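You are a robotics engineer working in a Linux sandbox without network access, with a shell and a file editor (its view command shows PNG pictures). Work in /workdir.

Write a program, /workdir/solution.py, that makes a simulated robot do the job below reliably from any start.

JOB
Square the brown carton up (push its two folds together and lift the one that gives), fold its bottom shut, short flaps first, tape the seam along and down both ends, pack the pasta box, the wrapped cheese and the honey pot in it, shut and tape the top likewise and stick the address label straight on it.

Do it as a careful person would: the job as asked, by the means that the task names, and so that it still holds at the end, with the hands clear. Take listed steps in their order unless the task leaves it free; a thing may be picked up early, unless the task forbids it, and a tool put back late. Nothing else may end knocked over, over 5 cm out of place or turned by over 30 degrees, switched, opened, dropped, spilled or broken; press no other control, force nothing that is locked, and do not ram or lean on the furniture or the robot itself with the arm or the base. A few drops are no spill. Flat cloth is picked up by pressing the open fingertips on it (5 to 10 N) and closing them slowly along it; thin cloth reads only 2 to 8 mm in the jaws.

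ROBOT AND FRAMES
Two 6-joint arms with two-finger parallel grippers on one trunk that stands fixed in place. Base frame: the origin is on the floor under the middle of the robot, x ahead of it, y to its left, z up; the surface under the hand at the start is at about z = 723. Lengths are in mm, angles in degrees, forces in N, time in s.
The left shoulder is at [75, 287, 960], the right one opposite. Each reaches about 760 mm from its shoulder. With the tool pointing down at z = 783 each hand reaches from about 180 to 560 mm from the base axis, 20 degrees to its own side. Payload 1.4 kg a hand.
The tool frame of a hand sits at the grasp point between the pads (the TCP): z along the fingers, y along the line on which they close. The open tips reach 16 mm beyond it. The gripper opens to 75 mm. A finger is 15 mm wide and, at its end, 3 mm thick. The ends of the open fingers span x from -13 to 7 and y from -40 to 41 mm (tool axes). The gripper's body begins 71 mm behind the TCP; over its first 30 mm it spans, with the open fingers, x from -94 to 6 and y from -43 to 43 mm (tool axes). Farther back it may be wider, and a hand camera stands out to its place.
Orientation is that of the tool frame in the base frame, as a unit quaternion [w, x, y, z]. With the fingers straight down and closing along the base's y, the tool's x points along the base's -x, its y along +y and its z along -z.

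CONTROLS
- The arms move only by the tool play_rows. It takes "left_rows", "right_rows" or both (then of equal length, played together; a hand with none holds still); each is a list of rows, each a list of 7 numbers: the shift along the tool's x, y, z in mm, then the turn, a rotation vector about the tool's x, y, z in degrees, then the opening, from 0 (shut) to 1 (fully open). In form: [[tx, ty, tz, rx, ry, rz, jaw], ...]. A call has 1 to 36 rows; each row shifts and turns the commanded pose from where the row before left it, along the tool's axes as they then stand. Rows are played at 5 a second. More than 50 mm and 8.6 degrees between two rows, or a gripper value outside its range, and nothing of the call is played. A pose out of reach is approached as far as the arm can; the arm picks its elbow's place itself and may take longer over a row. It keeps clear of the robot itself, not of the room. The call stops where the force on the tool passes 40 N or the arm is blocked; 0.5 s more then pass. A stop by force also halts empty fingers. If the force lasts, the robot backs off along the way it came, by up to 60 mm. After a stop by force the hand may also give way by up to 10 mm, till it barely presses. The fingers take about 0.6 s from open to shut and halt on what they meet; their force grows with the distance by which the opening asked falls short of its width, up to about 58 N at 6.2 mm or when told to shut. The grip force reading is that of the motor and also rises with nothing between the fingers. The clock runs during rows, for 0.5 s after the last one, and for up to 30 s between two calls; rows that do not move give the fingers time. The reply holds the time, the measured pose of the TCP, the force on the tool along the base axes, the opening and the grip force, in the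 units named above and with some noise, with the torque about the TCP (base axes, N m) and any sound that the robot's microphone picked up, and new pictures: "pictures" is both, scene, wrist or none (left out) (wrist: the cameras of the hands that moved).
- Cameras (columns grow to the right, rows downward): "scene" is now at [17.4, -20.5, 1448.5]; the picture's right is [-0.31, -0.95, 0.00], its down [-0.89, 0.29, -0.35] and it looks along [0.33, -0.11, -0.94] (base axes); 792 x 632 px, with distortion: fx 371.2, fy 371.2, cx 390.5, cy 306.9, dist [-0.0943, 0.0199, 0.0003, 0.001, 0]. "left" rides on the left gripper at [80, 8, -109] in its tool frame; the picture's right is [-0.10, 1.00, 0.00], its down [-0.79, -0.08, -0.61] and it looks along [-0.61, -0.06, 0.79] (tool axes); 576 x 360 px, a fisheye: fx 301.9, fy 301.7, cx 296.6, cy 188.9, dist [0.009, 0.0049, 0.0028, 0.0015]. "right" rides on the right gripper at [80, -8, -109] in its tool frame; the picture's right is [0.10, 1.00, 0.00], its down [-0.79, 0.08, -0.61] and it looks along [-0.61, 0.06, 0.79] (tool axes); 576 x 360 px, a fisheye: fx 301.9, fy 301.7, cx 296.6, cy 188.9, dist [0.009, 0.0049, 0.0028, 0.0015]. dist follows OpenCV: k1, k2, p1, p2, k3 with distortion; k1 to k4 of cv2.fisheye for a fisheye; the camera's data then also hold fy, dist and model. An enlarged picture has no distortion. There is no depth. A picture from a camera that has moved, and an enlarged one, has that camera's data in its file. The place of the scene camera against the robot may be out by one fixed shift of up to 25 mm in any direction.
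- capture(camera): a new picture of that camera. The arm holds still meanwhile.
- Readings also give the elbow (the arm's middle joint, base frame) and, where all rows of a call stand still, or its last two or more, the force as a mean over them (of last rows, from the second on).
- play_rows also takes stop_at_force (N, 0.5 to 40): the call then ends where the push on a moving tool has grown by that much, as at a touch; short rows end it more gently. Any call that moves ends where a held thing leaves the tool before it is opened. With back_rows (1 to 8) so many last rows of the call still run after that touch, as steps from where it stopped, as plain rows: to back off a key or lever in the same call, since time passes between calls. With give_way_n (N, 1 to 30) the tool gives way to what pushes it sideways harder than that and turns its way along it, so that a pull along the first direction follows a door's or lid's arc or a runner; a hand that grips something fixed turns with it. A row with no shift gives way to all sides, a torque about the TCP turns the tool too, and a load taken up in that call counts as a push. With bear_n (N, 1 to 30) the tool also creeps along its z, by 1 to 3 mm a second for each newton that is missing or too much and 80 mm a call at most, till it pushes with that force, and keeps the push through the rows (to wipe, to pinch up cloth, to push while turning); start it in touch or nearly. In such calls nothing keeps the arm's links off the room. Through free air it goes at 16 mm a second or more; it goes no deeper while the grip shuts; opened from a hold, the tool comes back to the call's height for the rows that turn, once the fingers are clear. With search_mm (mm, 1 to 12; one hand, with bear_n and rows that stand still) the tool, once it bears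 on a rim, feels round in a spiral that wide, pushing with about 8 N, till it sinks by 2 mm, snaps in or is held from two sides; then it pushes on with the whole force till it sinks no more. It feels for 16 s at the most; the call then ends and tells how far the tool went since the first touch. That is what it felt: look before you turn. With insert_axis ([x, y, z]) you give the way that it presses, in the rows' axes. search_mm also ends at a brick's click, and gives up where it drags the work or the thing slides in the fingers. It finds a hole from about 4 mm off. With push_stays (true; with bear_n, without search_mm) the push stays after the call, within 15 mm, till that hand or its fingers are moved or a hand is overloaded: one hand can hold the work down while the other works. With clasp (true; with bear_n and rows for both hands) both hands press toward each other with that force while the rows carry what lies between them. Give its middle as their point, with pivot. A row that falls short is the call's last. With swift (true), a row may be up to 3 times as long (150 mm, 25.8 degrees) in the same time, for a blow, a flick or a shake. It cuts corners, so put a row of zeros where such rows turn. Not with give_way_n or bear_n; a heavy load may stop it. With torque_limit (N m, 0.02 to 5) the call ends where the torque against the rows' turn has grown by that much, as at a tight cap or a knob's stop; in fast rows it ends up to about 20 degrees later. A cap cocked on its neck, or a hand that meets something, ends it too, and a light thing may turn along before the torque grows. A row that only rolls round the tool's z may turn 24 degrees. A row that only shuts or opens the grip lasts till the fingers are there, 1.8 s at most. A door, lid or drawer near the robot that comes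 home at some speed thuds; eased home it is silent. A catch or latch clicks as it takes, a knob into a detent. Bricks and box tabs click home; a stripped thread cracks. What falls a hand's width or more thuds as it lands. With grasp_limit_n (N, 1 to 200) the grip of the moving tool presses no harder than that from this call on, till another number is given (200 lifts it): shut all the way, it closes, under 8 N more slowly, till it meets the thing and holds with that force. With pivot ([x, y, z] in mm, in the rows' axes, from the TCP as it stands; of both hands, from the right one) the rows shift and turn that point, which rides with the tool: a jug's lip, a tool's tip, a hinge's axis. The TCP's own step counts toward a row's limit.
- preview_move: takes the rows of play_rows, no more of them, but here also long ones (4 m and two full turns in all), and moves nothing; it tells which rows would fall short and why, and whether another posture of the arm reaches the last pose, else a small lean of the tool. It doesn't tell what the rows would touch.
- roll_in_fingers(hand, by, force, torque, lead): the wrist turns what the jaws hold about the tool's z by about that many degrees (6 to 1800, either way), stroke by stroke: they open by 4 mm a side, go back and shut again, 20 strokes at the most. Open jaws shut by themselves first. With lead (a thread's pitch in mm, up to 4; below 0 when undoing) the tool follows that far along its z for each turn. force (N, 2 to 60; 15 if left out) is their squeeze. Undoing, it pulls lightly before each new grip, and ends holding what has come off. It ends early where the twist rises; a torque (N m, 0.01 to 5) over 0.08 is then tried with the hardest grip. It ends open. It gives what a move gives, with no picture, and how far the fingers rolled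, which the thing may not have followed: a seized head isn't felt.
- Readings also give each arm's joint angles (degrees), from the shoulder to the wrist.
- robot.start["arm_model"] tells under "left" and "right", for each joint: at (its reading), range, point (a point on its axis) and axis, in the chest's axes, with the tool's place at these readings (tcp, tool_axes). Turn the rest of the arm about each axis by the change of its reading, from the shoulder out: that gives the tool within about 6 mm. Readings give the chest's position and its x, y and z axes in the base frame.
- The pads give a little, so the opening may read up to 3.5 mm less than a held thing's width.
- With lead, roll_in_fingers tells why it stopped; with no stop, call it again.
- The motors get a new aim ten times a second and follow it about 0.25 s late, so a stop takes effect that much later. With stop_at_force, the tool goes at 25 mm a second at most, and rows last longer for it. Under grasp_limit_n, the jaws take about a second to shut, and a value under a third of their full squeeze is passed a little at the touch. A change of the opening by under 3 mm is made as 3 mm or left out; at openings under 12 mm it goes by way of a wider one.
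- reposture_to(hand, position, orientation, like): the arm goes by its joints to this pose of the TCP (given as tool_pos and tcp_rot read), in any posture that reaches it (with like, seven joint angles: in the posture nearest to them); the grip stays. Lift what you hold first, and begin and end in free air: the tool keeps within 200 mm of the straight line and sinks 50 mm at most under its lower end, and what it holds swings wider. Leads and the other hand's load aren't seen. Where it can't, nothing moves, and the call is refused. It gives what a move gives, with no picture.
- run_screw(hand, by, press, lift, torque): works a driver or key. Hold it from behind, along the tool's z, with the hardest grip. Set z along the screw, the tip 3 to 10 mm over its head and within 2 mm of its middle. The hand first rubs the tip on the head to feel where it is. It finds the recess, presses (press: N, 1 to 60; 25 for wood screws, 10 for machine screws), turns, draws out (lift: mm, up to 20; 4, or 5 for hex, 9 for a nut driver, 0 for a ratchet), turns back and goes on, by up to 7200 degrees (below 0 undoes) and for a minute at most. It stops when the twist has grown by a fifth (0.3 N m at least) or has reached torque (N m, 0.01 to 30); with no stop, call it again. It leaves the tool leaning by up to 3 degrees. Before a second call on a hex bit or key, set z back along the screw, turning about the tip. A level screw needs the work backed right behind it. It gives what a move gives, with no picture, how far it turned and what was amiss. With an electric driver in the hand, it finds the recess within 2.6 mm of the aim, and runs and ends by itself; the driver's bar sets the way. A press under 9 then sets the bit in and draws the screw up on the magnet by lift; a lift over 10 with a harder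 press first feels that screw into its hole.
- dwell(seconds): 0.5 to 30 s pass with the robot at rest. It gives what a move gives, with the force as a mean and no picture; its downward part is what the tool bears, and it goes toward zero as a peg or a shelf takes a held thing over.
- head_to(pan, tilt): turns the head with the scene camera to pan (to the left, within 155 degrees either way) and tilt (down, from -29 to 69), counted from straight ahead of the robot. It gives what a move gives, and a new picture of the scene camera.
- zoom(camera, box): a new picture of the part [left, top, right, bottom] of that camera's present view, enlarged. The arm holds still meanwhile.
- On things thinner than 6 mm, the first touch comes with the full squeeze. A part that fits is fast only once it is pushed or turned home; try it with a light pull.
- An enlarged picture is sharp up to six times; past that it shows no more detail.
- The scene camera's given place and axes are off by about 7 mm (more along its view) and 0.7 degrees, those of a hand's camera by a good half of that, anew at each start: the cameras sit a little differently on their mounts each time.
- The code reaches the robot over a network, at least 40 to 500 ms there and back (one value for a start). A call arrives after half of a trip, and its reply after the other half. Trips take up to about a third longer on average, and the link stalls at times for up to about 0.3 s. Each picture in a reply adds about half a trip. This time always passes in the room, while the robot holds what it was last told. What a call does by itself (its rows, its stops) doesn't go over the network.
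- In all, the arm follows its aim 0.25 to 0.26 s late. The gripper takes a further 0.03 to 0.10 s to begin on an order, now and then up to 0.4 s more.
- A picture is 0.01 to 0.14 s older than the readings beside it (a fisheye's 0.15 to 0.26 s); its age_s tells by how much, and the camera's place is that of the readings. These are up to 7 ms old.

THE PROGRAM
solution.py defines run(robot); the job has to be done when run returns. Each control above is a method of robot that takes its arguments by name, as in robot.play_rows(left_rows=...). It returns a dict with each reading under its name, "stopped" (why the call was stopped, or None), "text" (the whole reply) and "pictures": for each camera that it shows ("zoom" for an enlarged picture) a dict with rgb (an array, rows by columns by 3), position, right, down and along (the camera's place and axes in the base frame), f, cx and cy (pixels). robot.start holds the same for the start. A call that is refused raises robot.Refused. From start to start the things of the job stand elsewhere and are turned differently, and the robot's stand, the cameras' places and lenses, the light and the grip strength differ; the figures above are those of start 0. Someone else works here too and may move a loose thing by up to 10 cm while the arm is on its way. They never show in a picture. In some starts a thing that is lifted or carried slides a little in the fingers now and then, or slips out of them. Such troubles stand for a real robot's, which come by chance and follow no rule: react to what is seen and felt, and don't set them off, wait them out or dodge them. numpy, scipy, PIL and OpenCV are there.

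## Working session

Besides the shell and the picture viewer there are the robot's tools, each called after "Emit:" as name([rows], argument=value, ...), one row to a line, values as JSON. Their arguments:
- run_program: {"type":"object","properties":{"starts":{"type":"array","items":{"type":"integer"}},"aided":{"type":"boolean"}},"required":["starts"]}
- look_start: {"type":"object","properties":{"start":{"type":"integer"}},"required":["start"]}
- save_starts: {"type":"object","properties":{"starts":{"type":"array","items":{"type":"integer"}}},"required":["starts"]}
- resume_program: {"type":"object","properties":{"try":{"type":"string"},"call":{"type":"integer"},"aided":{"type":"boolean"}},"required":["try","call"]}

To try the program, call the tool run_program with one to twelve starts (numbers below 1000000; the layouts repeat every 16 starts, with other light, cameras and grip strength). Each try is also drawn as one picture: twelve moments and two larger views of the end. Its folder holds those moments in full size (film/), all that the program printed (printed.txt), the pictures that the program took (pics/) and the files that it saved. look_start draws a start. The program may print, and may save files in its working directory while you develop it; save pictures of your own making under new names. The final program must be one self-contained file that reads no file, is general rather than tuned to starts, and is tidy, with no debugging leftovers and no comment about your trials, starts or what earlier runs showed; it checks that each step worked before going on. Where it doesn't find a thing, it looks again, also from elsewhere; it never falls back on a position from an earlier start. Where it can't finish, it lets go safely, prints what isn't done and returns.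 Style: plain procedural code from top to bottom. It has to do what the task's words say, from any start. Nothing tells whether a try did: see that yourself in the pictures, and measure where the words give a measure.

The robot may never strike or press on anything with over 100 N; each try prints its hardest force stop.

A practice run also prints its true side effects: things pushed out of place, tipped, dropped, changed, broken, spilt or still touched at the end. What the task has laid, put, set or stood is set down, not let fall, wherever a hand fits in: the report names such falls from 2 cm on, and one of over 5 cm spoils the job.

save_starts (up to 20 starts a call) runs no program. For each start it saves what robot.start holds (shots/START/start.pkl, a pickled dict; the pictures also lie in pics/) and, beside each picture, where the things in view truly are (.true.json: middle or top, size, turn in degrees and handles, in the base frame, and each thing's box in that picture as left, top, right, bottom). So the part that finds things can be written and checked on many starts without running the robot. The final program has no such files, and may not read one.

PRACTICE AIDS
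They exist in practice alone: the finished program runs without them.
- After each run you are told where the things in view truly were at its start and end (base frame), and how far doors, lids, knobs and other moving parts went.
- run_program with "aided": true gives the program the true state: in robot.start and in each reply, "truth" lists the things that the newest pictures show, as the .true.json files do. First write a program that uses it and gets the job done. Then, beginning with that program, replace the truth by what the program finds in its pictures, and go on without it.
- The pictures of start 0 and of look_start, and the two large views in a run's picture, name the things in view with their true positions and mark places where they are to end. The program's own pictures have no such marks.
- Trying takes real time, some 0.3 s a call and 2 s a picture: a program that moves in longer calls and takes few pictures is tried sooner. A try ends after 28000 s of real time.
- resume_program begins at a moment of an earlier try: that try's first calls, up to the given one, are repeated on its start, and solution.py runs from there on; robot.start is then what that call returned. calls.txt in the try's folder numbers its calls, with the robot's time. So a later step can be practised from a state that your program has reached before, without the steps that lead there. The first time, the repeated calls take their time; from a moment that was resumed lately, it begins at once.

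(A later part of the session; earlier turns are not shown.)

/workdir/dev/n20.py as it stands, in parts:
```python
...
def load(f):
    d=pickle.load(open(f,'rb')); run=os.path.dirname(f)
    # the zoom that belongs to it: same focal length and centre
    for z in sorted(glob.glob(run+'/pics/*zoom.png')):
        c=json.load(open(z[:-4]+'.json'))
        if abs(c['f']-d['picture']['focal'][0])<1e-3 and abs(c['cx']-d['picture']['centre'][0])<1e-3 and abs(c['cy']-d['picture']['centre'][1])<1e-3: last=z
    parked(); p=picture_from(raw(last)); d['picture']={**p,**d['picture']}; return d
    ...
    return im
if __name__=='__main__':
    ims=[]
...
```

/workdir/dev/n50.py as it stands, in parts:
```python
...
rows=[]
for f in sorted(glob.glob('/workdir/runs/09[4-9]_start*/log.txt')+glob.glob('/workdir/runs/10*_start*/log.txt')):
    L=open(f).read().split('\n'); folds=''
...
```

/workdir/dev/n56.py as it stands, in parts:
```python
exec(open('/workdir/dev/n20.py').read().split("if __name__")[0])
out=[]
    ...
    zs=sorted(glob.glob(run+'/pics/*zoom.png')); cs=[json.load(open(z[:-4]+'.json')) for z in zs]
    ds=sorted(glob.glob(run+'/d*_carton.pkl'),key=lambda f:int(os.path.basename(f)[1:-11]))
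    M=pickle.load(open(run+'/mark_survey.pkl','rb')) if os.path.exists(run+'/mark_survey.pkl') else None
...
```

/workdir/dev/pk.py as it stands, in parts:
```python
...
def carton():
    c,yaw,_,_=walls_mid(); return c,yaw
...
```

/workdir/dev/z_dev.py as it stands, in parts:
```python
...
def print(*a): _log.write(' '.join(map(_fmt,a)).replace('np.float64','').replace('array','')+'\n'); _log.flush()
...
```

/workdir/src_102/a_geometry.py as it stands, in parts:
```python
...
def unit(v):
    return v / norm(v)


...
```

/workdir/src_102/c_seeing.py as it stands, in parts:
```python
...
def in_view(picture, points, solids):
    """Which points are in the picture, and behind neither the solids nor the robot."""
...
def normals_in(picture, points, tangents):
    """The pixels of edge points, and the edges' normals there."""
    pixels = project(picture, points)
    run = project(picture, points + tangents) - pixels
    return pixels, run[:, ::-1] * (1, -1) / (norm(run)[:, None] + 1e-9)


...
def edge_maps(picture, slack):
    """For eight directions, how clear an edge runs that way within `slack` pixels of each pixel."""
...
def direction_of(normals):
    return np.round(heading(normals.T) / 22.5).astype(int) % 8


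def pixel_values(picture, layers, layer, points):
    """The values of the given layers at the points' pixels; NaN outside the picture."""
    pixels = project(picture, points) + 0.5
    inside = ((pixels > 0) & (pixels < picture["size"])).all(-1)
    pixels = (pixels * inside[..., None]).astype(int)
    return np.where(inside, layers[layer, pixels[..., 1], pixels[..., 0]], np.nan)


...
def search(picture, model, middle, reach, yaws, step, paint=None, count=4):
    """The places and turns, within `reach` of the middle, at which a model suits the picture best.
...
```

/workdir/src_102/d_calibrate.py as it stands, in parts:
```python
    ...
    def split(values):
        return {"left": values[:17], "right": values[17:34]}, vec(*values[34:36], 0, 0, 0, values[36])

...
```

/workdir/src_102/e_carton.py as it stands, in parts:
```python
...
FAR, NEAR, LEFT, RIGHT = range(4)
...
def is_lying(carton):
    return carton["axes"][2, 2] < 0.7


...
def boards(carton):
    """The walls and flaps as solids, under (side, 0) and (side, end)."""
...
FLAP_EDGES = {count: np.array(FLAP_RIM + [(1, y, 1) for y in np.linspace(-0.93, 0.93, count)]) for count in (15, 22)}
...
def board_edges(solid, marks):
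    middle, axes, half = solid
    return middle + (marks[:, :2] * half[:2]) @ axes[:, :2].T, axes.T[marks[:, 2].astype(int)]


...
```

```bash
cd /workdir && cat > dev/n58.py <<'E'
exec(open('/workdir/dev/n20.py').read().split("if __name__")[0])
import re
old=best_flap_angle
def new(picture, maps, carton, side, usual, leeway):
    marks, scores = FLAP_EDGES[15 if side in (FAR, NEAR) else 22], {}
    for angle in np.arange(usual - 2.5 * leeway, usual + 2.5 * leeway, 2.0):
        upper = carton["upper"].copy()
        upper[side] = angle
        solids = boards({**carton, "upper": upper})
        points, tangents = board_edges(solids[side, 1], marks)
        seen = in_view(picture, points, solids.values())
        clear = pixel_values(picture, maps, direction_of(normals_in(picture, points, tangents)[1]), points)
        middle, axes, _ = solids[side, 1]
        facing = min(1, K[0] + K[1] * abs(unit(middle - picture["eye"]) @ axes[:, 2]))
        scores[angle] = facing * (clear[seen] - 0.3).sum() - 0.7 * ((angle - usual) / leeway) ** 2
    return max(scores, key=scores.get)
rows=[]
for run in sorted(glob.glob('/workdir/runs/10[124]_start*')):
    log=open(run+'/log.txt').read(); n=0
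    for f in sorted(glob.glob(run+'/d*_carton.pkl')):
        d=pickle.load(open(f,'rb')); fl=np.broadcast_to(d['flaps'],4)
        if fl.max()<20 or is_lying(d['guess']) or is_lying(d['found']): continue
        n+=1
        if n>7: break
        m=re.search(r'carton #%d .*B (.*) T (.*)'%d['call'],log)
        if not m: continue
        B,T=(np.array(m[k].split(),float) for k in (1,2)); tr=T if d['guess']['lower'][0] else B
        d=load(f); maps=edge_maps(d['picture'],2); c=d['found']
        for side in np.flatnonzero(fl>=20):
            r=[old(d['picture'],maps,c,side,d['guess']['upper'][side],fl[side])]
            for K in ((0,4),(0.3,3),(0,8)): r.append(new(d['picture'],maps,c,side,d['guess']['upper'][side],fl[side]))
            t=tr[:2] if side<2 else tr[2:]
            rows.append((f[14:-11],side,t,c['upper'][side],r))
            if max(np.abs(t-x).min() for x in r)>12: print(rows[-1][0],side,t,round(c['upper'][side]),np.round(r))
print(len(rows))
E
timeout 560 python3 dev/n58.py
```

```text
101_start4/d461 1 [99. -0.] 96 [158. 158. 158. 158.]
101_start8/d437 1 [98.  0.] 95 [128. 128. 128. 128.]
101_start8/d470 2 [53. 52.] 56 [89. 89. 89. 89.]
101_start8/d470 3 [53. 52.] 51 [83. 83. 83. 83.]
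102_start12/d150 0 [-0. -0.] 96 [98. 98. 98. 98.]
102_start12/d150 1 [-0. -0.] 99 [100. 100. 100. 100.]
102_start12/d192 2 [0. 3.] 54 [55. 55. 55. 55.]
102_start12/d192 3 [0. 3.] 52 [51. 51. 51. 51.]
102_start12/d495 1 [98. -0.] 95 [156. 156. 156. 156.]
102_start13/d129 0 [-0.  0.] 96 [96. 96. 96. 96.]
102_start13/d129 1 [-0.  0.] 98 [100. 100. 100. 100.]
102_start13/d157 2 [-0.  3.] 55 [55. 55. 55. 55.]
102_start13/d157 3 [-0.  3.] 52 [51. 51. 51. 51.]
102_start14/d156 0 [ 0. -0.] 95 [96. 96. 96. 96.]
102_start14/d156 1 [ 0. -0.] 98 [98. 98. 98. 98.]
102_start14/d185 2 [0. 3.] 58 [55. 55. 55. 55.]
102_start14/d185 3 [0. 3.] 52 [51. 51. 51. 51.]
102_start15/d147 0 [ 0. -0.] 93 [94. 94. 94. 94.]
102_start15/d147 1 [ 0. -0.] 96 [98. 98. 98. 98.]
102_start15/d176 2 [-0.  2.] 57 [55. 55. 55. 55.]
102_start15/d176 3 [-0.  2.] 52 [51. 51. 51. 51.]
102_start15/d462 1 [100.  -1.] 97 [160. 158. 160. 160.]
102_start17/d294 0 [ 0. -0.] 95 [96. 96. 96. 96.]
102_start17/d294 1 [ 0. -0.] 93 [94. 94. 94. 94.]
102_start17/d323 2 [-0.  2.] 57 [57. 57. 57. 57.]
102_start17/d323 3 [-0.  2.] 52 [51. 51. 51. 51.]
102_start2/d147 0 [-0. -0.] 92 [92. 92. 92. 92.]
102_start2/d147 1 [-0. -0.] 97 [98. 98. 98. 98.]
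102_start2/d179 2 [0. 2.] 56 [55. 55. 55. 55.]
102_start2/d179 3 [0. 2.] 52 [51. 51. 51. 51.]
102_start23/d158 0 [0. 1.] 96 [96. 96. 96. 96.]
102_start23/d158 1 [0. 1.] 95 [96. 96. 96. 96.]
102_start23/d188 2 [-0.  3.] 58 [55. 55. 55. 55.]
102_start23/d188 3 [-0.  3.] 52 [51. 51. 51. 51.]
102_start23/d482 1 [100.  -0.] 96 [156. 154. 154. 154.]
102_start27/d129 0 [-0. -0.] 92 [90. 90. 90. 90.]
102_start27/d129 1 [-0. -0.] 93 [92. 92. 92. 92.]
102_start27/d157 2 [-0.  3.] 53 [55. 55. 55. 55.]
102_start27/d157 3 [-0.  3.] 52 [51. 51. 51. 51.]
102_start3/d147 0 [-0.  0.] 92 [92. 92. 92. 92.]
102_start3/d147 1 [-0.  0.] 90 [88. 88. 88. 88.]
102_start3/d177 2 [-0.  2.] 54 [53. 53. 53. 53.]
102_start3/d177 3 [-0.  2.] 52 [51. 51. 51. 51.]
102_start3/d464 1 [100.  -1.] 98 [118. 118. 118. 118.]
102_start3/d498 2 [53. 53.] 51 [93. 93. 93. 93.]
102_start3/d498 3 [53. 53.] 53 [13. 83. 13. 13.]
102_start5/d130 0 [-0.  0.] 94 [94. 94. 94. 94.]
102_start5/d130 1 [-0.  0.] 96 [96. 96. 96. 96.]
102_start5/d159 2 [0. 3.] 57 [55. 55. 55. 55.]
102_start5/d159 3 [0. 3.] 52 [51. 51. 51. 51.]
102_start9/d149 0 [0. 0.] 95 [94. 94. 94. 94.]
102_start9/d149 1 [0. 0.] 96 [96. 96. 96. 96.]
102_start9/d180 2 [-0.  3.] 56 [53. 53. 53. 53.]
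102_start9/d180 3 [-0.  3.] 53 [53. 53. 53. 53.]
102_start9/d472 1 [99. -1.] 97 [28. 28. 28. 28.]
104_start32/d147 0 [0. 1.] 90 [90. 90. 90. 90.]
104_start32/d147 1 [0. 1.] 11 [10. 94. 94. 94.]
104_start32/d165 0 [0. 1.] 94 [90. 90. 90. 90.]
104_start32/d165 1 [0. 1.] 11 [10. 94. 94. 94.]
104_start32/d183 0 [0. 1.] 95 [94. 94. 94. 94.]
104_start32/d183 1 [0. 1.] 10 [98. 98. 98. 98.]
104_start32/d188 0 [0. 1.] 95 [95. 95. 95. 95.]
104_start32/d206 0 [0. 1.] 96 [94. 94. 94. 94.]
104_start32/d206 1 [0. 1.] 10 [10. 96. 96. 96.]
104_start32/d224 0 [0. 1.] 110 [110. 110. 110. 110.]
104_start32/d224 1 [0. 1.] 10 [  8. 106. 106. 106.]
104_start32/d243 0 [0. 1.] 106 [110. 110. 110. 110.]
104_start32/d243 1 [0. 1.] 10 [ 10. 106. 106. 106.]
104_start34/d131 0 [-0. -0.] 97 [98. 98. 98. 98.]
104_start34/d131 1 [-0. -0.] 97 [98. 98. 98. 98.]
104_start34/d158 2 [0. 2.] 56 [53. 53. 53. 53.]
104_start34/d158 3 [0. 2.] 52 [51. 51. 51. 51.]
104_start34/d444 1 [97.  0.] 95 [122. 122. 122. 122.]
104_start34/d478 2 [52. 52.] 54 [93. 93. 93. 93.]
104_start34/d478 3 [52. 52.] 51 [13. 85. 85. 85.]
104_start36/d161 0 [0. 0.] 95 [96. 96. 96. 96.]
104_start36/d161 1 [0. 0.] 95 [96. 96. 96. 96.]
104_start36/d192 2 [-0.  2.] 58 [55. 55. 55. 55.]
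104_start36/d192 3 [-0.  2.] 51 [51. 51. 51. 51.]
104_start36/d486 1 [100.  -1.] 97 [160. 160. 160. 160.]
104_start38/d141 0 [-0. -0.] 95 [96. 96. 96. 96.]
104_start38/d141 1 [-0. -0.] 95 [96. 96. 96. 96.]
104_start38/d172 2 [0. 3.] 57 [55. 55. 55. 55.]
104_start38/d172 3 [0. 3.] 52 [51. 51. 51. 51.]
104_start39/d160 0 [1. 1.] 93 [96. 96. 96. 96.]
104_start39/d160 1 [1. 1.] 95 [94. 94. 94. 94.]
104_start39/d189 2 [-0.  2.] 54 [55. 55. 55. 55.]
104_start39/d189 3 [-0.  2.] 52 [51. 51. 51. 51.]
104_start40/d132 0 [-0.  0.] 95 [94. 94. 94. 94.]
104_start40/d132 1 [-0.  0.] 92 [92. 92. 92. 92.]
104_start40/d161 2 [-0.  2.] 57 [53. 53. 53. 53.]
104_start40/d161 3 [-0.  2.] 52 [51. 51. 51. 51.]
104_start42/d133 0 [-0.  0.] 96 [96. 96. 96. 96.]
104_start42/d133 1 [-0.  0.] 98 [92. 92. 92. 92.]
104_start42/d163 2 [-0.  3.] 58 [55. 55. 55. 55.]
104_start42/d163 3 [-0.  3.] 52 [51. 51. 51. 51.]
104_start43/d152 0 [0. 0.] 94 [94. 94. 94. 94.]
104_start43/d152 1 [0. 0.] 96 [90. 90. 90. 90.]
104_start43/d183 2 [0. 2.] 54 [55. 55. 55. 55.]
104_start43/d183 3 [0. 2.] 52 [51. 51. 51. 51.]
104_start43/d474 1 [100.   1.] 97 [156. 156. 156. 156.]
104_start44/d145 0 [-0.  0.] 96 [96. 96. 96. 96.]
104_start44/d145 1 [-0.  0.] 95 [94. 94. 94. 94.]
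104_start44/d178 2 [0. 2.] 54 [53. 53. 53. 53.]
104_start44/d178 3 [0. 2.] 52 [51. 51. 51. 51.]
104_start44/d206 0 [-0.  0.] 96 [90. 90. 90. 90.]
104_start44/d206 1 [-0.  0.] 95 [83. 83. 83. 83.]
104_start44/d206 2 [0. 2.] 54 [74. 74. 74. 74.]
104_start44/d206 3 [0. 2.] 52 [14. 54. 14. 14.]
104_start44/d496 1 [98. -1.] 96 [ 50. 158.  50.  50.]
104_start45/d151 0 [0. 0.] 96 [98. 98. 98. 98.]
104_start45/d151 1 [0. 0.] 94 [90. 90. 90. 90.]
104_start45/d185 2 [-0.  2.] 56 [55. 55. 55. 55.]
104_start45/d185 3 [-0.  2.] 52 [51. 51. 51. 51.]
104_start47/d134 0 [-0.  0.] 96 [94. 94. 94. 94.]
104_start47/d134 1 [-0.  0.] 96 [98. 98. 98. 98.]
104_start47/d168 2 [-0.  2.] 57 [55. 55. 55. 55.]
104_start47/d168 3 [-0.  2.] 52 [51. 51. 51. 51.]
104_start49/d146 0 [ 0. -0.] 96 [92. 92. 92. 92.]
104_start49/d146 1 [ 0. -0.] 93 [94. 94. 94. 94.]
104_start49/d173 2 [0. 2.] 59 [59. 59. 59. 59.]
104_start49/d173 3 [0. 2.] 49 [49. 49. 49. 49.]
104_start49/d808 1 [98. -1.] 96 [138. 138. 138. 138.]
104_start49/d842 2 [52. 53.] 52 [87. 87. 87. 87.]
104_start49/d842 3 [52. 53.] 53 [15. 15. 15. 13.]
210
```

```bash
cd /workdir && grep -n "" runs/104_start45/log.txt | sed -n '/MARK survey/,/MARK square_up/p' | cut -c1-260; grep -n "" runs/104_start45/log.txt | sed -n '/MARK turn_over/,$p' | grep -v -E "wall #.* 11 |  fold [0-9]" | cut -c1-200 | head -120
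```

```text
12:MARK survey 63 t 138 19:33
13:  flat [459.2 -17.5] -0.8 0.91 1.00 158
14:  folds -10 {'left': (([ 30.,  15., -25.]), 6), 'right': (([30., 15.,  0.]), 8)}
15:  flat [459.2 -17.5] -0.8 0.90 0.87 148
16:  sq #74 -1.0 2 7 [-10.   2.  -3.] [2. 8. 1.] 401.4 [-7. -7.  5.] | [455. -12. 730.] yaw -89 wall 2 B 0 -0 0 0 T 0 -0 0 0
17:  sq #76 -1.0 2 29 [ 0. -4. -3.] [ 3. 16.  3.] 388.7 [ -1. -23.  -0.] | [455. -12. 730.] yaw -89 wall 2 B 0 -0 0 0 T 0 -0 0 0
18:  sq #78 -1.0 10 29 [ 0. -3. -3.] [ 5. 16.  1.] 387.9 [ -2. -24.  -3.] | [456. -12. 740.] yaw -89 wall 9 B 0 -0 0 0 T 0 -0 0 0
19:  sq #80 -1.0 27 12 [ 2.  1. -2.] [ 4.  9. -3.] 390.4 [ -0. -12.  -1.] | [456.  -5. 760.] yaw -89 wall 25 B 0 -0 0 0 T 0 -0 0 0
20:  open #82 [ 2.  3. -2.] [ -0. -15.  -8.] [ -4. -16.   0.] | [454.  40. 802.] yaw -89 wall 70 B 0 -0 0 0 T 0 -0 0 0
21:  carried #84 [465.   0. 723.] [ -2. -13.   4.] [21. 18.  1.] [-6. -5.  2.] -5.9 242.3 | [494. -16. 811.] yaw 78 wall 92 B 3 -0 0 0 T 0 -0 0 0
22:  alone #88 [ 5. 28. -1.] [-4. -1. 13.] | [494. -12. 806.] yaw 78 wall 93 B 2 -0 0 0 T 0 -0 0 0
23:  TEXT 89 stopped in row 19 (right hand): the force on the tool passed its limit at 40 N (the readings are from after the stop); the commanded pose is now the measured on
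24:RETRY square_up 89 stopped in row 19 (right hand): the force on the tool passed its limit at 40 N (the readings are from after th
25:  fail #90 | [506.  42. 786.] yaw 77 wall 132 B 1 -0 0 0 T 0 -0 0 0
26:Trouble while square_up: stopped in row 19 (right hand): the force on the tool passed its limit at 40 N (the readings are from after the stop); the commanded pose is now the measured one.
27:  carton #96 [496. -22. 806.] yaw -14 sh -10 [-1.  3. -2.  0.] 0.82 0.82 c1.00 | [492. -20. 806.] yaw 77 wall 80 B 1 -0 0 0 T 0 -0 0 0
28:  carried #101 [465.   0. 723.] [ -6. -20.   4.] [11. 22. -3.] [6. 1. 1.] -7.7 229.7 | [470.  -7. 806.] yaw 77 wall 104 B 1 -0 0 0 T 0 -0 0 0
29:  alone #105 [ 4. 24. -7.] [-6. -1.  0.] | [459. -20. 806.] yaw 83 wall 99 B 1 -0 0 0 T 0 -0 0 0
30:  leant #108 132 [ -9. -12. -11.] [-2. -3.  8.] | [464.  28. 783.] yaw 82 wall 135 B 1 0 0 0 T 0 0 0 0
31:  carton #112 [463. -23. 807.] yaw -8 sh 3 [-1. -1. -2.  0.] 0.79 0.79 c1.00 | [460. -21. 806.] yaw 83 wall 93 B 1 0 0 0 T 0 0 0 0
32:MARK square_up 113 t 272 19:36
115:MARK turn_over 337 t 799 19:47
116:  still 0.74 105 [ 0.2 -0.   0. ]
117:  spread #344 [-4. -3.  0.] [-9.  7.  0.] | [400.  24. 776.] yaw 14 wall 88 B 95 93 90 90 T 1 -2 -53 -47
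118:  carton #349 [404.  23. 776.] yaw 14 sh -2 [ -2.  -0. -29. -29.] 0.86 0.86 c1.00 | [400.  24. 776.] yaw 14 wall 88 B 95 93 90 90 T 1 -2 -30 -27
119:  saw pasta b 1 [479. 284.] 87 err [ 8. -2.] -1 0.79 0.72 111
120:  grasp pasta box -93.2 0 -16 1.2
121:  nudge (2, 35) 3.4
122:  saw pasta b 0 [477. 284.] 87 err [ 6. -2.] -1 0.75 0.58 111
123:     shift [-1.7  0.   0. ]
124:  saw pasta b 1 [483. 263.] -90 err [ 8. -3.] -1 0.82 0.68 111
125:  grasp pasta box -90.0 0 -16 -0.8
126:  nudge (2, 90) 3.1
127:  saw pasta b 0 [483. 267.] -90 err [8. 1.] -1 0.45 -0.06 13
128:     shift [0.3 3.3 0. ]
129:  saw pasta b 1 [483. 263.] -90 err [ 8. -3.] -1 0.82 0.69 111
130:  grasp pasta box -90.0 0 -16 -0.8
131:  nudge (2, 90) 3.2
132:  saw pasta b 0 [486. 278.] -90 err [11. 12.] -1 0.61 -0.02 10
133:     shift [ 2.9 15.   0. ]
134:  saw pasta b 1 [491. 347.] -88 err [ 9. -2.] -1 0.83 0.77 111
135:  grasp pasta box 92.2 0 0 3.6
136:  saw pasta b 0 [490. 346.] -88 err [ 8. -3.] -1 0.89 0.59 86
137:     shift [-0.7 -0.3  0. ]
138:  down [1. 1. 4.]
139:  grip #390 51.4 [0. 0. 0.] 12.5 | [398.  27. 776.] yaw 13 wall 88 B 94 93 90 90 T 1 -1 -29 -27
140:  held lifted #393 in hand [-3.  8. 24.] model [ 0.  0. 22.] tilt 1 [ 0. -1. -3.] 51.4 ('true', ([153., 294.,  50.]), 80, 1)
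141:  track 0.79 140 [-2.9  3.   0. ] -1.6 | [401.  26. 776.] 12 [397.  28. 776.] yaw 13
142:  held aloft #397 in hand [ 3.  5. 20.] model [ 0.  0. 22.] tilt 29 [ 7.  1. -1.] 51.4 ('true', ([ 26., -23., 190.]), 9, 29)
143:  held over #404 in hand [ 4.  4. 22.] model [ 0.  0. 22.] tilt 14 [-0. -0.  1.] 51.4 ('true', ([ 19., -27.,  70.]), 1, 14)
144:  held near #407 in hand [ 4.  3. 21.] model [ 0.  0. 22.] tilt 14 [ 2. -1.  5.] 51.4 ('true', ([ 20., -29.,  16.]), 1, 14)
145:  low #411 [ 0.  2. -3.] [-7.  4.  0.] 51.4 ('true', ([ 19., -26.,  -6.]), 1, 14) | [397.  28. 776.] yaw 13 wall 88 B 94 93 90 90 T 1 -1 -29 -26
146:  carton #415 [401.  26. 776.] yaw 12 sh -2 [ -2.  -0. -28. -29.] 0.85 0.85 c1.00 | [397.  28. 776.] yaw 13 wall 88 B 94 90 90 90 T 1 -1 -29 -26
147:  inside pasta box [ 19.9 -28.6 -43. ] 1.2 0.62 0.76 112 ('true', ([ 21., -29., -16.]), 1, 3)
148:  pushed #421 [ 7. -3.  4.] ('true', ([ 22., -54., -16.]), 0, 3) | [397.  28. 776.] yaw 13 wall 88 B 94 90 90 90 T 1 -1 -29 -26
149:  saw wrapped 1 [349. 289.] 22 err [8. 0.] -1 0.60 0.78 82
150:  grasp wrapped cheese 22.4 10 0 30.4
151:  saw wrapped 0 [349. 288.] 23 err [ 8. -1.] -0 0.65 0.66 82
152:     shift [-0.  -0.9  0. ]
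153:  down [ 1. -2.  3.]
154:  grip #435 49.9 [-0. -0.  1.] 5.8 | [397.  28. 776.] yaw 13 wall 88 B 94 90 90 90 T 1 -1 -29 -26
155:  held lifted #438 in hand [ 9.  3. 13.] model [ 2.  0. 13.] tilt 0 [ 2.  1. -2.] 49.9 ('true', ([  6., 268.,  40.]), 10, 0)
156:  track 0.79 139 [ 0.2 -0.2  0. ] -0.1 | [401.  26. 776.] 12 [397.  28. 776.] yaw 13
157:  held aloft #442 in hand [ 7.  3. 12.] model [ 2.  0. 13.] tilt 16 [ 5. -2.  0.] 49.9 ('true', ([ -1.,  23., 174.]), 2, 16)
158:  held over #447 in hand [ 7.  3. 14.] model [ 2.  0. 13.] tilt 0 [ 1. -0. -0.] 49.9 ('true', ([-2., 20., 46.]), 0, 0)
159:  held near #450 in hand [ 6.  3. 14.] model [ 2.  0. 13.] tilt 0 [ 1. -1.  1.] 49.9 ('true', ([ -2.,  19., -10.]), 0, 0)
160:  low #453 [ 1. -1.  1.] [-2.  2.  2.] 49.9 ('true', ([ -2.,  19., -24.]), 0, 0) | [397.  28. 776.] yaw 13 wall 88 B 91 90 90 90 T -4 -1 -29 -26
161:  carton #457 [401.  26. 776.] yaw 12 sh -2 [ -2.  -3. -28. -29.] 0.85 0.85 c1.00 | [397.  28. 776.] yaw 13 wall 88 B 90 90 90 90 T -2 -1 -29 -26
162:  inside wrapped cheese [ -2.4  19.  -43. ] -0.1 0.60 0.79 82 ('true', ([ -2.,  19., -26.]), 0, 0)
163:  saw honey p 1 [ 373. -433.] 0 err [-2. -2.] -0 0.64 0.68 51
164:  grasp honey pot 15 46 0 19.6
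165:  saw honey p 0 [ 375. -433.] 0 err [-0. -2.] -0 0.59 0.40 52
166:     shift [2.1 0.3 0. ]
167:  down [ 1. -2.  0.]
168:  grip #471 51.4 [ 2. -1.  1.] 14.0 | [397.  28. 776.] yaw 13 wall 88 B 90 90 90 90 T -2 -1 -29 -26
169:  held lifted #474 in hand [11.  2. 13.] model [13.  0. 10.] tilt 0 [-4. -3.  2.] 51.4 ('true', ([-127., -444.,   56.]), 26, 0)
170:  track 0.82 116 [0. 0. 0.] 0.0 | [401.  26. 776.] 12 [397.  28. 776.] yaw 13
171:  held aloft #479 in hand [16.  3.  7.] model [13.  0. 10.] tilt 18 [3. 6. 9.] 51.4 ('true', ([ 59.,  18., 190.]), 22, 18)
172:  held over #484 in hand [16.  3.  7.] model [13.  0. 10.] tilt 0 [0. 1. 1.] 51.4 ('true', ([86., 22., 60.]), 23, 0)
173:  held near #487 in hand [16.  2.  9.] model [13.  0. 10.] tilt 1 [-3. -2.  1.] 51.4 ('true', ([84., 21.,  0.]), 23, 1)
174:  low #491 [-0.  0. -1.] [1. 2. 3.] 51.4 ('true', ([ 86.,  22., -14.]), 23, 1) | [397.  28. 776.] yaw 13 wall 88 B 90 90 90 90 T -2 -1 -29 -26
175:  carton #495 [401.  26. 776.] yaw 12 sh -2 [ -2.  -3. -28. -29.] 0.85 0.85 c1.00 | [397.  28. 776.] yaw 13 wall 88 B 90 90 90 90 T -2 -1 -29 -26
176:  inside honey pot [ 84.1  21.4 -43. ] -12.0 0.47 0.77 51 ('true', ([ 86.,  22., -14.]), 23, 0)
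177:MARK pack 498 t 1108 19:53
178:  still 0.82 111 [0.3 0.1 0. ]
185:  fold #509 {'right': 1} 158 | [397.  28. 776.] yaw 13 wall 88 B 90 90 90 90 T 157 -1 -29 -26
186:  carton #513 [401.  26. 776.] yaw 12 sh -2 [ -2.  94. -28. -29.] 0.84 0.84 c1.00 | [397.  28. 776.] yaw 13 wall 88 B 90 90 90 90 T 97 -1 -29 -26
187:  still 0.84 165 [-0. -0.  0.]
192:  fold #524 {'right': 0} 96 | [397.  27. 776.] yaw 13 wall 88 B 90 90 90 90 T 96 95 -29 -26
193:    fold -22.0 (([ 1.,  3., -0.]), -26)
198:  fold #531 {'left': 2} 90 | [397.  27. 776.] yaw 13 wall 88 B 90 90 90 90 T 96 99 90 -26
199:  still 0.69 169 [ 0.7 -0.4  0. ]
200:    fold -22.0 (([-0., -3., -2.]), -27)
205:  fold #543 {'right': 3} 90 | [397.  27. 776.] yaw 13 wall 88 B 90 90 90 90 T 96 90 90 89
206:  carton #549 [401.  28. 776.] yaw 12 sh -2 [89. 94. 57. 50.] 0.70 0.70 c1.00 | [397.  27. 776.] yaw 13 wall 88 B 90 90 90 90 T 96 89 53 51
207:MARK fold_top 550 t 1255 19:56
208:  saw tape gu 1 [ 380. -329.] 0 err [-1. -2.] -0 0.87 0.97 118
209:  saw tape gu 0 [ 379. -331.] 0 err [-2. -4.] -0 0.74 0.69 66
210:     shift [-0.6 -1.7  0. ]
211:  inhand 1.3 0.37 21.8 ('true', ([ 31.9,   2.6, -22.2]), ([-80.3,  18.6,  46.7]))
212:  inhand 1.3 0.36 21.8 ('true', ([ 33.8,   2.6, -22.6]), ([-80.8,  18.3,  47.5]))
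213:  carton #566 [401.  28. 776.] yaw 12 sh -2 [90. 95. 57. 50.] 0.72 0.72 c1.00 | [397.  27. 776.] yaw 13 wall 88 B 90 90 90 90 T 96 89 53 51
214:  hold #570 [-2.  2. -6.] [-1. -2. 22.] 52.6 | [397.  27. 776.] yaw 13 wall 88 B 90 90 90 90 T 96 90 90 90
215:  track 0.71 89 [ 0.3 -1.3  0. ] -0.3 | [401.  26. 776.] 12 [397.  27. 776.] yaw 13
216:  inhand 2.0 0.52 21.8 ('true', ([ 35.6,  -3.7, -18.2]), ([-80.4,  15. ,  46.9]))
222:  edge #591 14 read [105.   1.  12.] true [106.  -1.  10.] rip 18 1 | [397.  27. 776.] yaw 13 88 B 90 90 90 90 T 96 90 90 90
223:  roll #594 78 18 read [85.  0.  7.] true [89. -1. 11.] rip 19 1 | [398.  27. 776.] yaw 13 88 B 90 90 90 90 T 96 90 90 90
224:  roll #596 55 18 read [59.  1.  7.] true [62. -2. 10.] rip 20 1 | [398.  27. 776.] yaw 13 88 B 90 90 90 90 T 96 90 90 90
225:  roll #600 30 18 read [39. -1.  7.] true [44. -3. 10.] rip 21 1 | [398.  27. 776.] yaw 13 88 B 90 90 90 90 T 96 90 90 90
226:  roll #605 0 18 read [118.   1.   7.] true [ 9.  3. 11.] rip 23 1 | [504.  50. 776.] yaw 13 88 B 90 90 90 90 T 96 90 90 90
227:  pushed [-3. -3. -0.] [-14.   6.  -0.]
228:  track 0.64 147 [-2.9 -2.7  0. ] 0.7 | [508.  47. 776.] 13 [504.  50. 776.] yaw 13
229:  roll #610 -25 44.0 read [-25.   1.   4.] true [-22.  -0.   9.] rip 24 1 | [504.  50. 776.] yaw 13 88 B 90 90 90 90 T 96 90 90 90
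230:  roll #612 -60 52.0 read [-56.  -4.   3.] true [-52.  -7.   9.] rip 25 1 | [504.  50. 776.] yaw 13 88 B 90 90 90 90 T 96 90 90 90
231:  roll #614 -74 55 read [-68.  -3.   3.] true [-64. -10.   9.] rip 25 1 | [504.  50. 776.] yaw 13 88 B 90 90 90 90 T 96 90 90 90
232:  roll #616 -88 55 read [-82.  -3.   3.] true [-77.  -8.  10.] rip 26 1 | [504.  50. 776.] yaw 13 88 B 90 90 90 90 T 96 90 90 90
233:  roll #618 -102 55 read [-96.  -0.   3.] true [-91.  -6.   9.] rip 27 1 | [504.  50. 776.] yaw 13 88 B 90 90 90 90 T 96 90 90 90
234:  hold top (10, 15, -45) 33.5 [-4.  3. -2.] [-6.  5. 23.]
235:  inhand 1.5 0.49 21.8 ('true', ([ 35.9,   0.6, -23.7]), ([-81. ,  19.6,  46.7]))
236:  track 0.64 123 [0.1 0.2 0. ] -0.1 | [509.  47. 776.] 13 [504.  50. 776.] yaw 13
237:  roll #628 -108 55 read [-99.  -3.   2.] true [-95.  -6.   9.] rip 27 1 | [504.  50. 776.] yaw 13 88 B 90 90 90 90 T 96 90 90 90
238:  roll #630 -114 55 read [-106.   -2.    3.] true [-101.   -3.    9.] rip 27 1 | [504.  50. 776.] yaw 13 88 B 90 90 90 90 T 96 90 90 90
239:  corner #632 -121 read [-112.    0.    6.] true [-108.   -4.   10.] rip 28 1 | [504.  50. 776.] yaw 13 88 B 90 90 90 90 T 96 90 90 90
240:  corner #634 -126 read [-117.    2.    7.] true [-114.   -1.   10.] rip 28 1 | [504.  50. 776.] yaw 13 88 B 90 90 90 90 T 96 90 90 90
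241:  corner #636 -131 read [-121.    2.    6.] true [-118.   -1.   10.] rip 28 1 | [504.  50. 776.] yaw 13 88 B 90 90 90 90 T 96 90 90 90
242:  corner #638 -136 read [-152.   -7.  -28.] true [-153.   -9.  -28.] rip 28 1 | [504.  50. 776.] yaw 13 88 B 90 90 90 90 T 96 90 90 90
243:  wall #641 -20 read [-125.   -3.  -28.] true [-138.    4.  -36.] rip 29 1 | [504.  50. 776.] yaw 13 88 B 90 90 90 90 T 96 90 90 90
244:  wall #643 -32 read [-124.   -3.  -40.] true [-137.    5.  -49.] rip 30 1 | [504.  50. 776.] yaw 13 88 B 90 90 90 90 T 96 90 90 90
245:  TEXT 644 heard: snap, rip
246:  wall #645 -44 read [-124.   -2.  -52.] true [-138.    3.  -62.] rip 31 2 | [504.  50. 776.] yaw 13 88 B 90 90 90 90 T 96 90 90 90
247:  TEXT 646 right hand out of reach, approached as far as the arm can: row 2 (row 2: joint 4 at its end (1 is at the shoulder); short by 6.0 mm and 0.0 degrees)
248:  TEXT 647 right hand out of reach, approached as far as the arm can: row 1 (row 1: joint 4 at its end (1 is at the shoulder); short by 6.0 mm and 3.0 degrees)
249:  TEXT 648 right hand out of reach, approached as far as the arm can: row 1 (row 1: joint 4 at its end (1 is at the shoulder); short by 5.0 mm and 3.0 degrees)
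250:  wall #649 -56 read [-115.   -3.  -37.] true [-139.    2.  -57.] rip 31 2 | [504.  50. 776.] yaw 13 88 B 90 90 90 90 T 96 90 90 90
251:  TEXT 650 right hand out of reach, approached as far as the arm can: row 1 (row 1: joint 4 at its end (1 is at the shoulder); short by 7.0 mm and 4.0 degrees) | heard: sn
252:  TEXT 651 right hand out of reach, approached as far as the arm can: row 2 (row 2: joint 4 at its end (1 is at the shoulder); short by 19.0 mm and 7.0 degrees)
253:  cut #653 44 read [-76. -23.  22.] true [-136.   -8.  -27.] rip 34 4 | [504.  50. 776.] yaw 13 88 B 90 90 90 90 T 96 90 90 90
254:  TEXT 654 heard: snap
255:  down [ 53. -15.  79.] [-3. -1. -1.]
256:  TEXT 663 heard: thud
257:  carton #666 [509.  47. 776.] yaw 13 sh -2 [92. 92. 90. 90.] 0.77 0.76 c1.00 | [504.  50. 776.] yaw 13 wall 88 B 90 90 90 90 T 96 90 90 90
```

```bash
cd /workdir && grep -E "TEXT 6[45]" runs/104_start45/log.txt; sed -n '/^  down \[ 53/,$p' runs/104_start45/log.txt | cut -c1-200 | head -30; grep -h -o "out of reach.*" runs/*/log.txt | sed 's/[0-9.]\+/N/g' | sort | uniq -c | sort -rn | head -20; sed -n 1,32p dev/z_dev.py
```

```text
  TEXT 644 heard: snap, rip
  TEXT 646 right hand out of reach, approached as far as the arm can: row 2 (row 2: joint 4 at its end (1 is at the shoulder); short by 6.0 mm and 0.0 degrees)
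  TEXT 647 right hand out of reach, approached as far as the arm can: row 1 (row 1: joint 4 at its end (1 is at the shoulder); short by 6.0 mm and 3.0 degrees)
  TEXT 648 right hand out of reach, approached as far as the arm can: row 1 (row 1: joint 4 at its end (1 is at the shoulder); short by 5.0 mm and 3.0 degrees)
  TEXT 650 right hand out of reach, approached as far as the arm can: row 1 (row 1: joint 4 at its end (1 is at the shoulder); short by 7.0 mm and 4.0 degrees) | heard: sn
  TEXT 651 right hand out of reach, approached as far as the arm can: row 2 (row 2: joint 4 at its end (1 is at the shoulder); short by 19.0 mm and 7.0 degrees)
  TEXT 654 heard: snap
  down [ 53. -15.  79.] [-3. -1. -1.]
  TEXT 663 heard: thud
  carton #666 [509.  47. 776.] yaw 13 sh -2 [92. 92. 90. 90.] 0.77 0.76 c1.00 | [504.  50. 776.] yaw 13 wall 88 B 90 90 90 90 T 96 90 90 90
  tape 42 41 42 43 43 42 42 40 38 40 42 42 28 30 25 26 24 22 21 18 19 12 7 1
MARK tape_top 668 t 1451 20:03
  saw label 1 [587. 296.] -1 err [ 7. -4.] -1 0.60 0.82 105
  label (68, 0) 0.60 0.81 103 [0. 0. 0.]
  shut #677 (('true', ([133., 226.,  26.]), 77, 0), [795.0, 809.0]) gap 0.3 54.7 [ 4. -1.  8.] [-93. -12.  15.] [-0.  1. -1.]
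  track 0.59 92 [-0.7 -0.   0. ] -0.1 | [508.  47. 776.] 13 [504.  50. 776.] yaw 13
  lay #686 (('true', ([-0., 42., 60.]), -89, 1), [827.0, 845.0]) gap 0.3 54.7 [0. 0. 3.] [-93. -11.  15.] [-0.  0.  0.]
  stance (20, 50, -90) 7.4
  press #694 (('true', ([-1., 41., 60.]), -89, 1), [827.0, 843.0]) gap 0.3 0.0 [-0. -0.  1.] [ 28. -30.  81.] [11.  5.  0.]
  carton #709 [509.  47. 776.] yaw 13 sh -2 [92. 92. 90. 90.] 0.70 0.70 c1.00 | [504.  50. 776.] yaw 13 wall 88 B 90 90 90 90 T 96 90 90 90
  stuck [-2.8  3.2  0. ] 0.4 0.79 1.00
  done #711 (('true', ([-2., 41., 52.]), -89, 0), [827.0, 829.0]) gap 10.4 0.0 [-0.  0. -4.] [-90. -12.  16.] [-1. -0.  1.]
MARK stick_label 714 t 1560 20:05
END
     42 out of reach, approached as far as the arm can: row N (row N: joint N at its end (N is at the shoulder); short by N mm and N degrees)
     34 out of reach, approached as far as the arm can: row N (row N: the arm would meet the robot's body; short by N mm and N degrees)
     20 out of reach, approached as far as the arm can: row N (row N: the arm can't take that pose from this posture; short by N mm and N degrees)
     12 out of reach, approached as far as the arm can: row N (row N: the arm would meet the other arm; short by N mm and N degrees) | the right forearm leant on something, up to N N
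      9 out of reach, approached as far as the arm can: row N (row N: the arm would meet the other arm; short by N mm and N degrees)
      7 out of reach
      3 out of reachN
      2 out of reach, approached as far as the arm can: row N (row N: joint N, N at its end (N is at the shoulder); short by N mm and N degrees)
      2 out of reach, approached as far as the arm can: row N (row N: joint N at its end (N is at the shoulder); short by N mm and N degrees)']
      2 out of reach, approached as far as the arm can: row N (row N: joint N at its end (N is at the shoulder); short by N mm and N degrees) | heard: snap
      1 out of reach, approached as far as the arm can: row N (row N: joint N at its end (N is at the shoulder); short by N mm and N degrees) | heard: sn

# ================================================================ dev hooks
import pickle, time, traceback
np.set_printoptions(precision=1,suppress=True,linewidth=220)
_log=open('log.txt','w')
def _fmt(x): return '%.1f'%x if isinstance(x,(float,np.floating)) else str(x)
def print(*a): _log.write(' '.join(map(_fmt,a)).replace('np.float64','').replace('array','')+'\n'); _log.flush()
TRUTH={}; NCALL=[0]; SHOTS=[0]
_call=call
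def call(name,**k):
    try: r=_call(name,**k)
    except Trouble as e: print('  REFUSED',NCALL[0],str(e)[:200]); raise
    NCALL[0]+=1
    for e in r.get('truth') or []: TRUTH[e['name'].replace('brown carton ','')]=e
    t=[l for l in r['text'].split('\n') if not l.startswith(('clock','stops so','left_','right_','chest','head','pictures','left joints','right joints','truth','heard: rip'))]
    if name=='play_rows' and t and 'as much as was asked' not in t[0]: print('  TEXT',NCALL[0],' | '.join(t)[:160])
    return r
def T(n,k='centre'): return vec(*TRUTH[n][k])
def refresh(): call('capture',camera='scene')
def angles():
    g=lambda k:f"{TRUTH[k]['now']:.0f}" if k in TRUTH else '?'
    return 'wall '+g('left wall')+' B '+' '.join(g(f'{a} bottom flap') for a in('left','right','front','back'))+' T '+' '.join(g(f'{a} top flap') for a in('left','right','front','back'))
def true_carton():
    try:
        P=[T(f'{k} {e} flap','pivot') for k in('front','back') for e in('bottom','top')]; a=T('front bottom flap','axis')
        return '%s yaw %.0f'%(np.mean(P,0).round(),wrapped(heading(a),180))
    except KeyError: return '?'
def tell(tag,*a):
    if TRUTH: refresh()
    print(' ',tag,'#%d'%NCALL[0],*a,'|',true_carton(),angles())
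def force(h): return vec(*LINK['reading'][h+'_ft_force']).round()
def off(h): return (where(h,aim(h)['at'])-aim(h)['place']).round()
```

```bash
cd /workdir && grep -n -A3 "out of reach" runs/0[0-9][0-9]*/log.txt runs/10[0-3]*/log.txt 2>/dev/null | grep -v "leant" | awk -F'/' '{print $2}' | sort | uniq -c | head -30; grep -rn "commanded" runs/0[0-2]*/printed.txt runs/0[0-2]*/log.txt 2>/dev/null | cut -c1-330 | sed 's/[0-9.-]\+/N/g' | sort | uniq -c | sort -rn | head -8; ls notes* *.md 2>/dev/null
```

```text
     38 
      7 005_start0
     23 013_start10
      5 014_start10
      4 015_start8
      4 019_start10
      2 023_start10
      8 024_start10
     25 031_start10
     80 034_start2
      2 038_start10
      2 041_start10
      2 049_start10
      4 050_start10
      8 052_start10
      8 053_start10
      3 060_start10
      4 061_start10
      1 071_start10
      5 071_start2
      3 071_start3
      3 071_start8
      3 071_start9
      5 072_start2
      3 072_start8
      3 073_start1
      3 091_start12
      3 094_start0
      3 094_start5
      3 094_start9
      4 runs/N_startN/logNtxt:N:  TEXT N stops so far: N, the hardest at N N | stopped in row N (right hand): the force on the tool passed its limit at N N (the readings are from after the stop); the commanded pose is now the measured one
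      2 runs/N_startN/logNtxt:N:  TEXT N stops so far: N, the hardest at N N | stopped in row N (left hand): the force on the tool passed its limit at N N (the readings are from after the stop); the commanded pose is now the measured one
      1 runs/N_startN/printedNtxt:N:stopped in row N (left hand): the force on the tool changed by as much as was asked; the commanded pose now lies on the row's line, as far along as the tool got
      1 runs/N_startN/printedNtxt:N:  stopped: stopped in row N (left hand): the force on the tool changed by as much as was asked; the commanded pose now lies on the row's line, as far along as the tool got
      1 runs/N_startN/printedNtxt:N:  TEXT ["stopped in row N (left hand): the force on the tool changed by as much as was asked; the commanded pose now lies on the row's line, as far along as the tool got"]
      1 runs/N_startN/logNtxt:N:  TEXT N stopped in row N (right hand): the force on the tool passed its limit at N N (the readings are from after the stop); the commanded pose is now the measured one
```

```bash
cd /workdir; for r in 094_start0 094_start5 091_start12 073_start1; do grep -B1 -A3 "out of reach" runs/$r/log.txt | cut -c1-220; echo; done; grep -l "out of reach" runs/*/log.txt | tail -12; cat dev/mk.py
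```

```text
MARK tape_bottom 454 t 862
  TEXT 456 right hand out of reach, approached as far as the arm can: row 21 (row 21: joint 4 at its end (1 is at the shoulder); short by 6.0 mm and 1.0 degrees)
FAILED turn_over 456 a pose was out of reach
  fail #457 | [588.  20. 853.] yaw 47 wall 89 B 102 102 91 91 T -0 0 1 -0

  TEXT 303 heard: snap
  TEXT 309 right hand out of reach, approached as far as the arm can: row 8 (row 8: the arm would meet the robot's body; short by 9.0 mm and 0.0 degrees)
FAILED tape_bottom 309 a pose was out of reach
  fail #310 | [546.  57. 854.] yaw 24 wall 88 B 101 102 91 90 T -0 0 2 2

  lay #631 (('true', ([ 2., 38., 62.]), -89, 6), [827.0, 848.0]) gap 0.5 [ 0. -1.  5.] [3. 2. 1.] [-1. -0.  1.]
  TEXT 633 right hand out of reach, approached as far as the arm can: row 25 (row 25: the arm can't take that pose from this posture; short by 22.0 mm and 1.0 degrees)
FAILED stick_label 633 a pose was out of reach
  fail #634 | [511.  45. 776.] yaw 17 wall 89 B 90 90 90 90 T 98 90 90 90

  flat [360.6 -75.8] 23.0 0.78 0.34 149
  TEXT 89 left hand out of reach, approached as far as the arm can: row 1 (row 1: the arm would meet the robot's body; short by 10.0 mm and 0.0 degrees)
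FAILED square_up 89 a pose was out of reach
  fail #90 | [352. -76. 730.] yaw -67 wall 2 B 0 -0 0 0 T 0 -0 0 0

runs/072_start8/log.txt
runs/073_start1/log.txt
runs/091_start12/log.txt
runs/094_start0/log.txt
runs/094_start5/log.txt
runs/094_start9/log.txt
runs/095_start9/log.txt
runs/101_start11/log.txt
runs/102_start15/log.txt
runs/102_start17/log.txt
runs/104_start32/log.txt
runs/104_start45/log.txt
#!/usr/bin/env python3
"mk.py [final] [last=step] [from=try:mark] [plan=a,b] [with=file]: builds solution.py"
import sys,glob,pickle,base64,re
o=dict(a.split('=') if '=' in a else (a,1) for a in sys.argv[1:])
src=''.join(open(f).read().rstrip('\n')+'\n\n\n' for f in sorted(glob.glob('/workdir/src/[a-y]_*.py'))).rstrip('\n')+'\n'
if 'final' in o: out=re.sub(r'(?m)^ *#D .*\n','',src)
else:
    out=src.replace('#D ','')+open('/workdir/dev/z_dev.py').read()
    for w in filter(None,o.get('with','').split(',')): out+=open('/workdir/dev/%s.py'%w).read()
    st='None'
    if 'from' in o:
        st=''
        for one in o['from'].split(','):
            t,m=one.split(':'); f=glob.glob(f'/workdir/runs/{t}/mark_{m}.pkl')[0]; raw=open(f,'rb').read(); print(f.split('/')[3],'call',pickle.loads(raw)['n'])
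            st+=f'pickle.loads(__import__("base64").b64decode({base64.b64encode(raw)!r})),'
    out+=f"\nSTATES={st}\nLAST={o.get('last')!r}\nPLAN={o['plan'].split(',') if 'plan' in o else None!r}\nKEEP_HEAD={'head' in o}\n"
compile(out,'solution.py','exec'); open('/workdir/solution.py','w').write(out)
```

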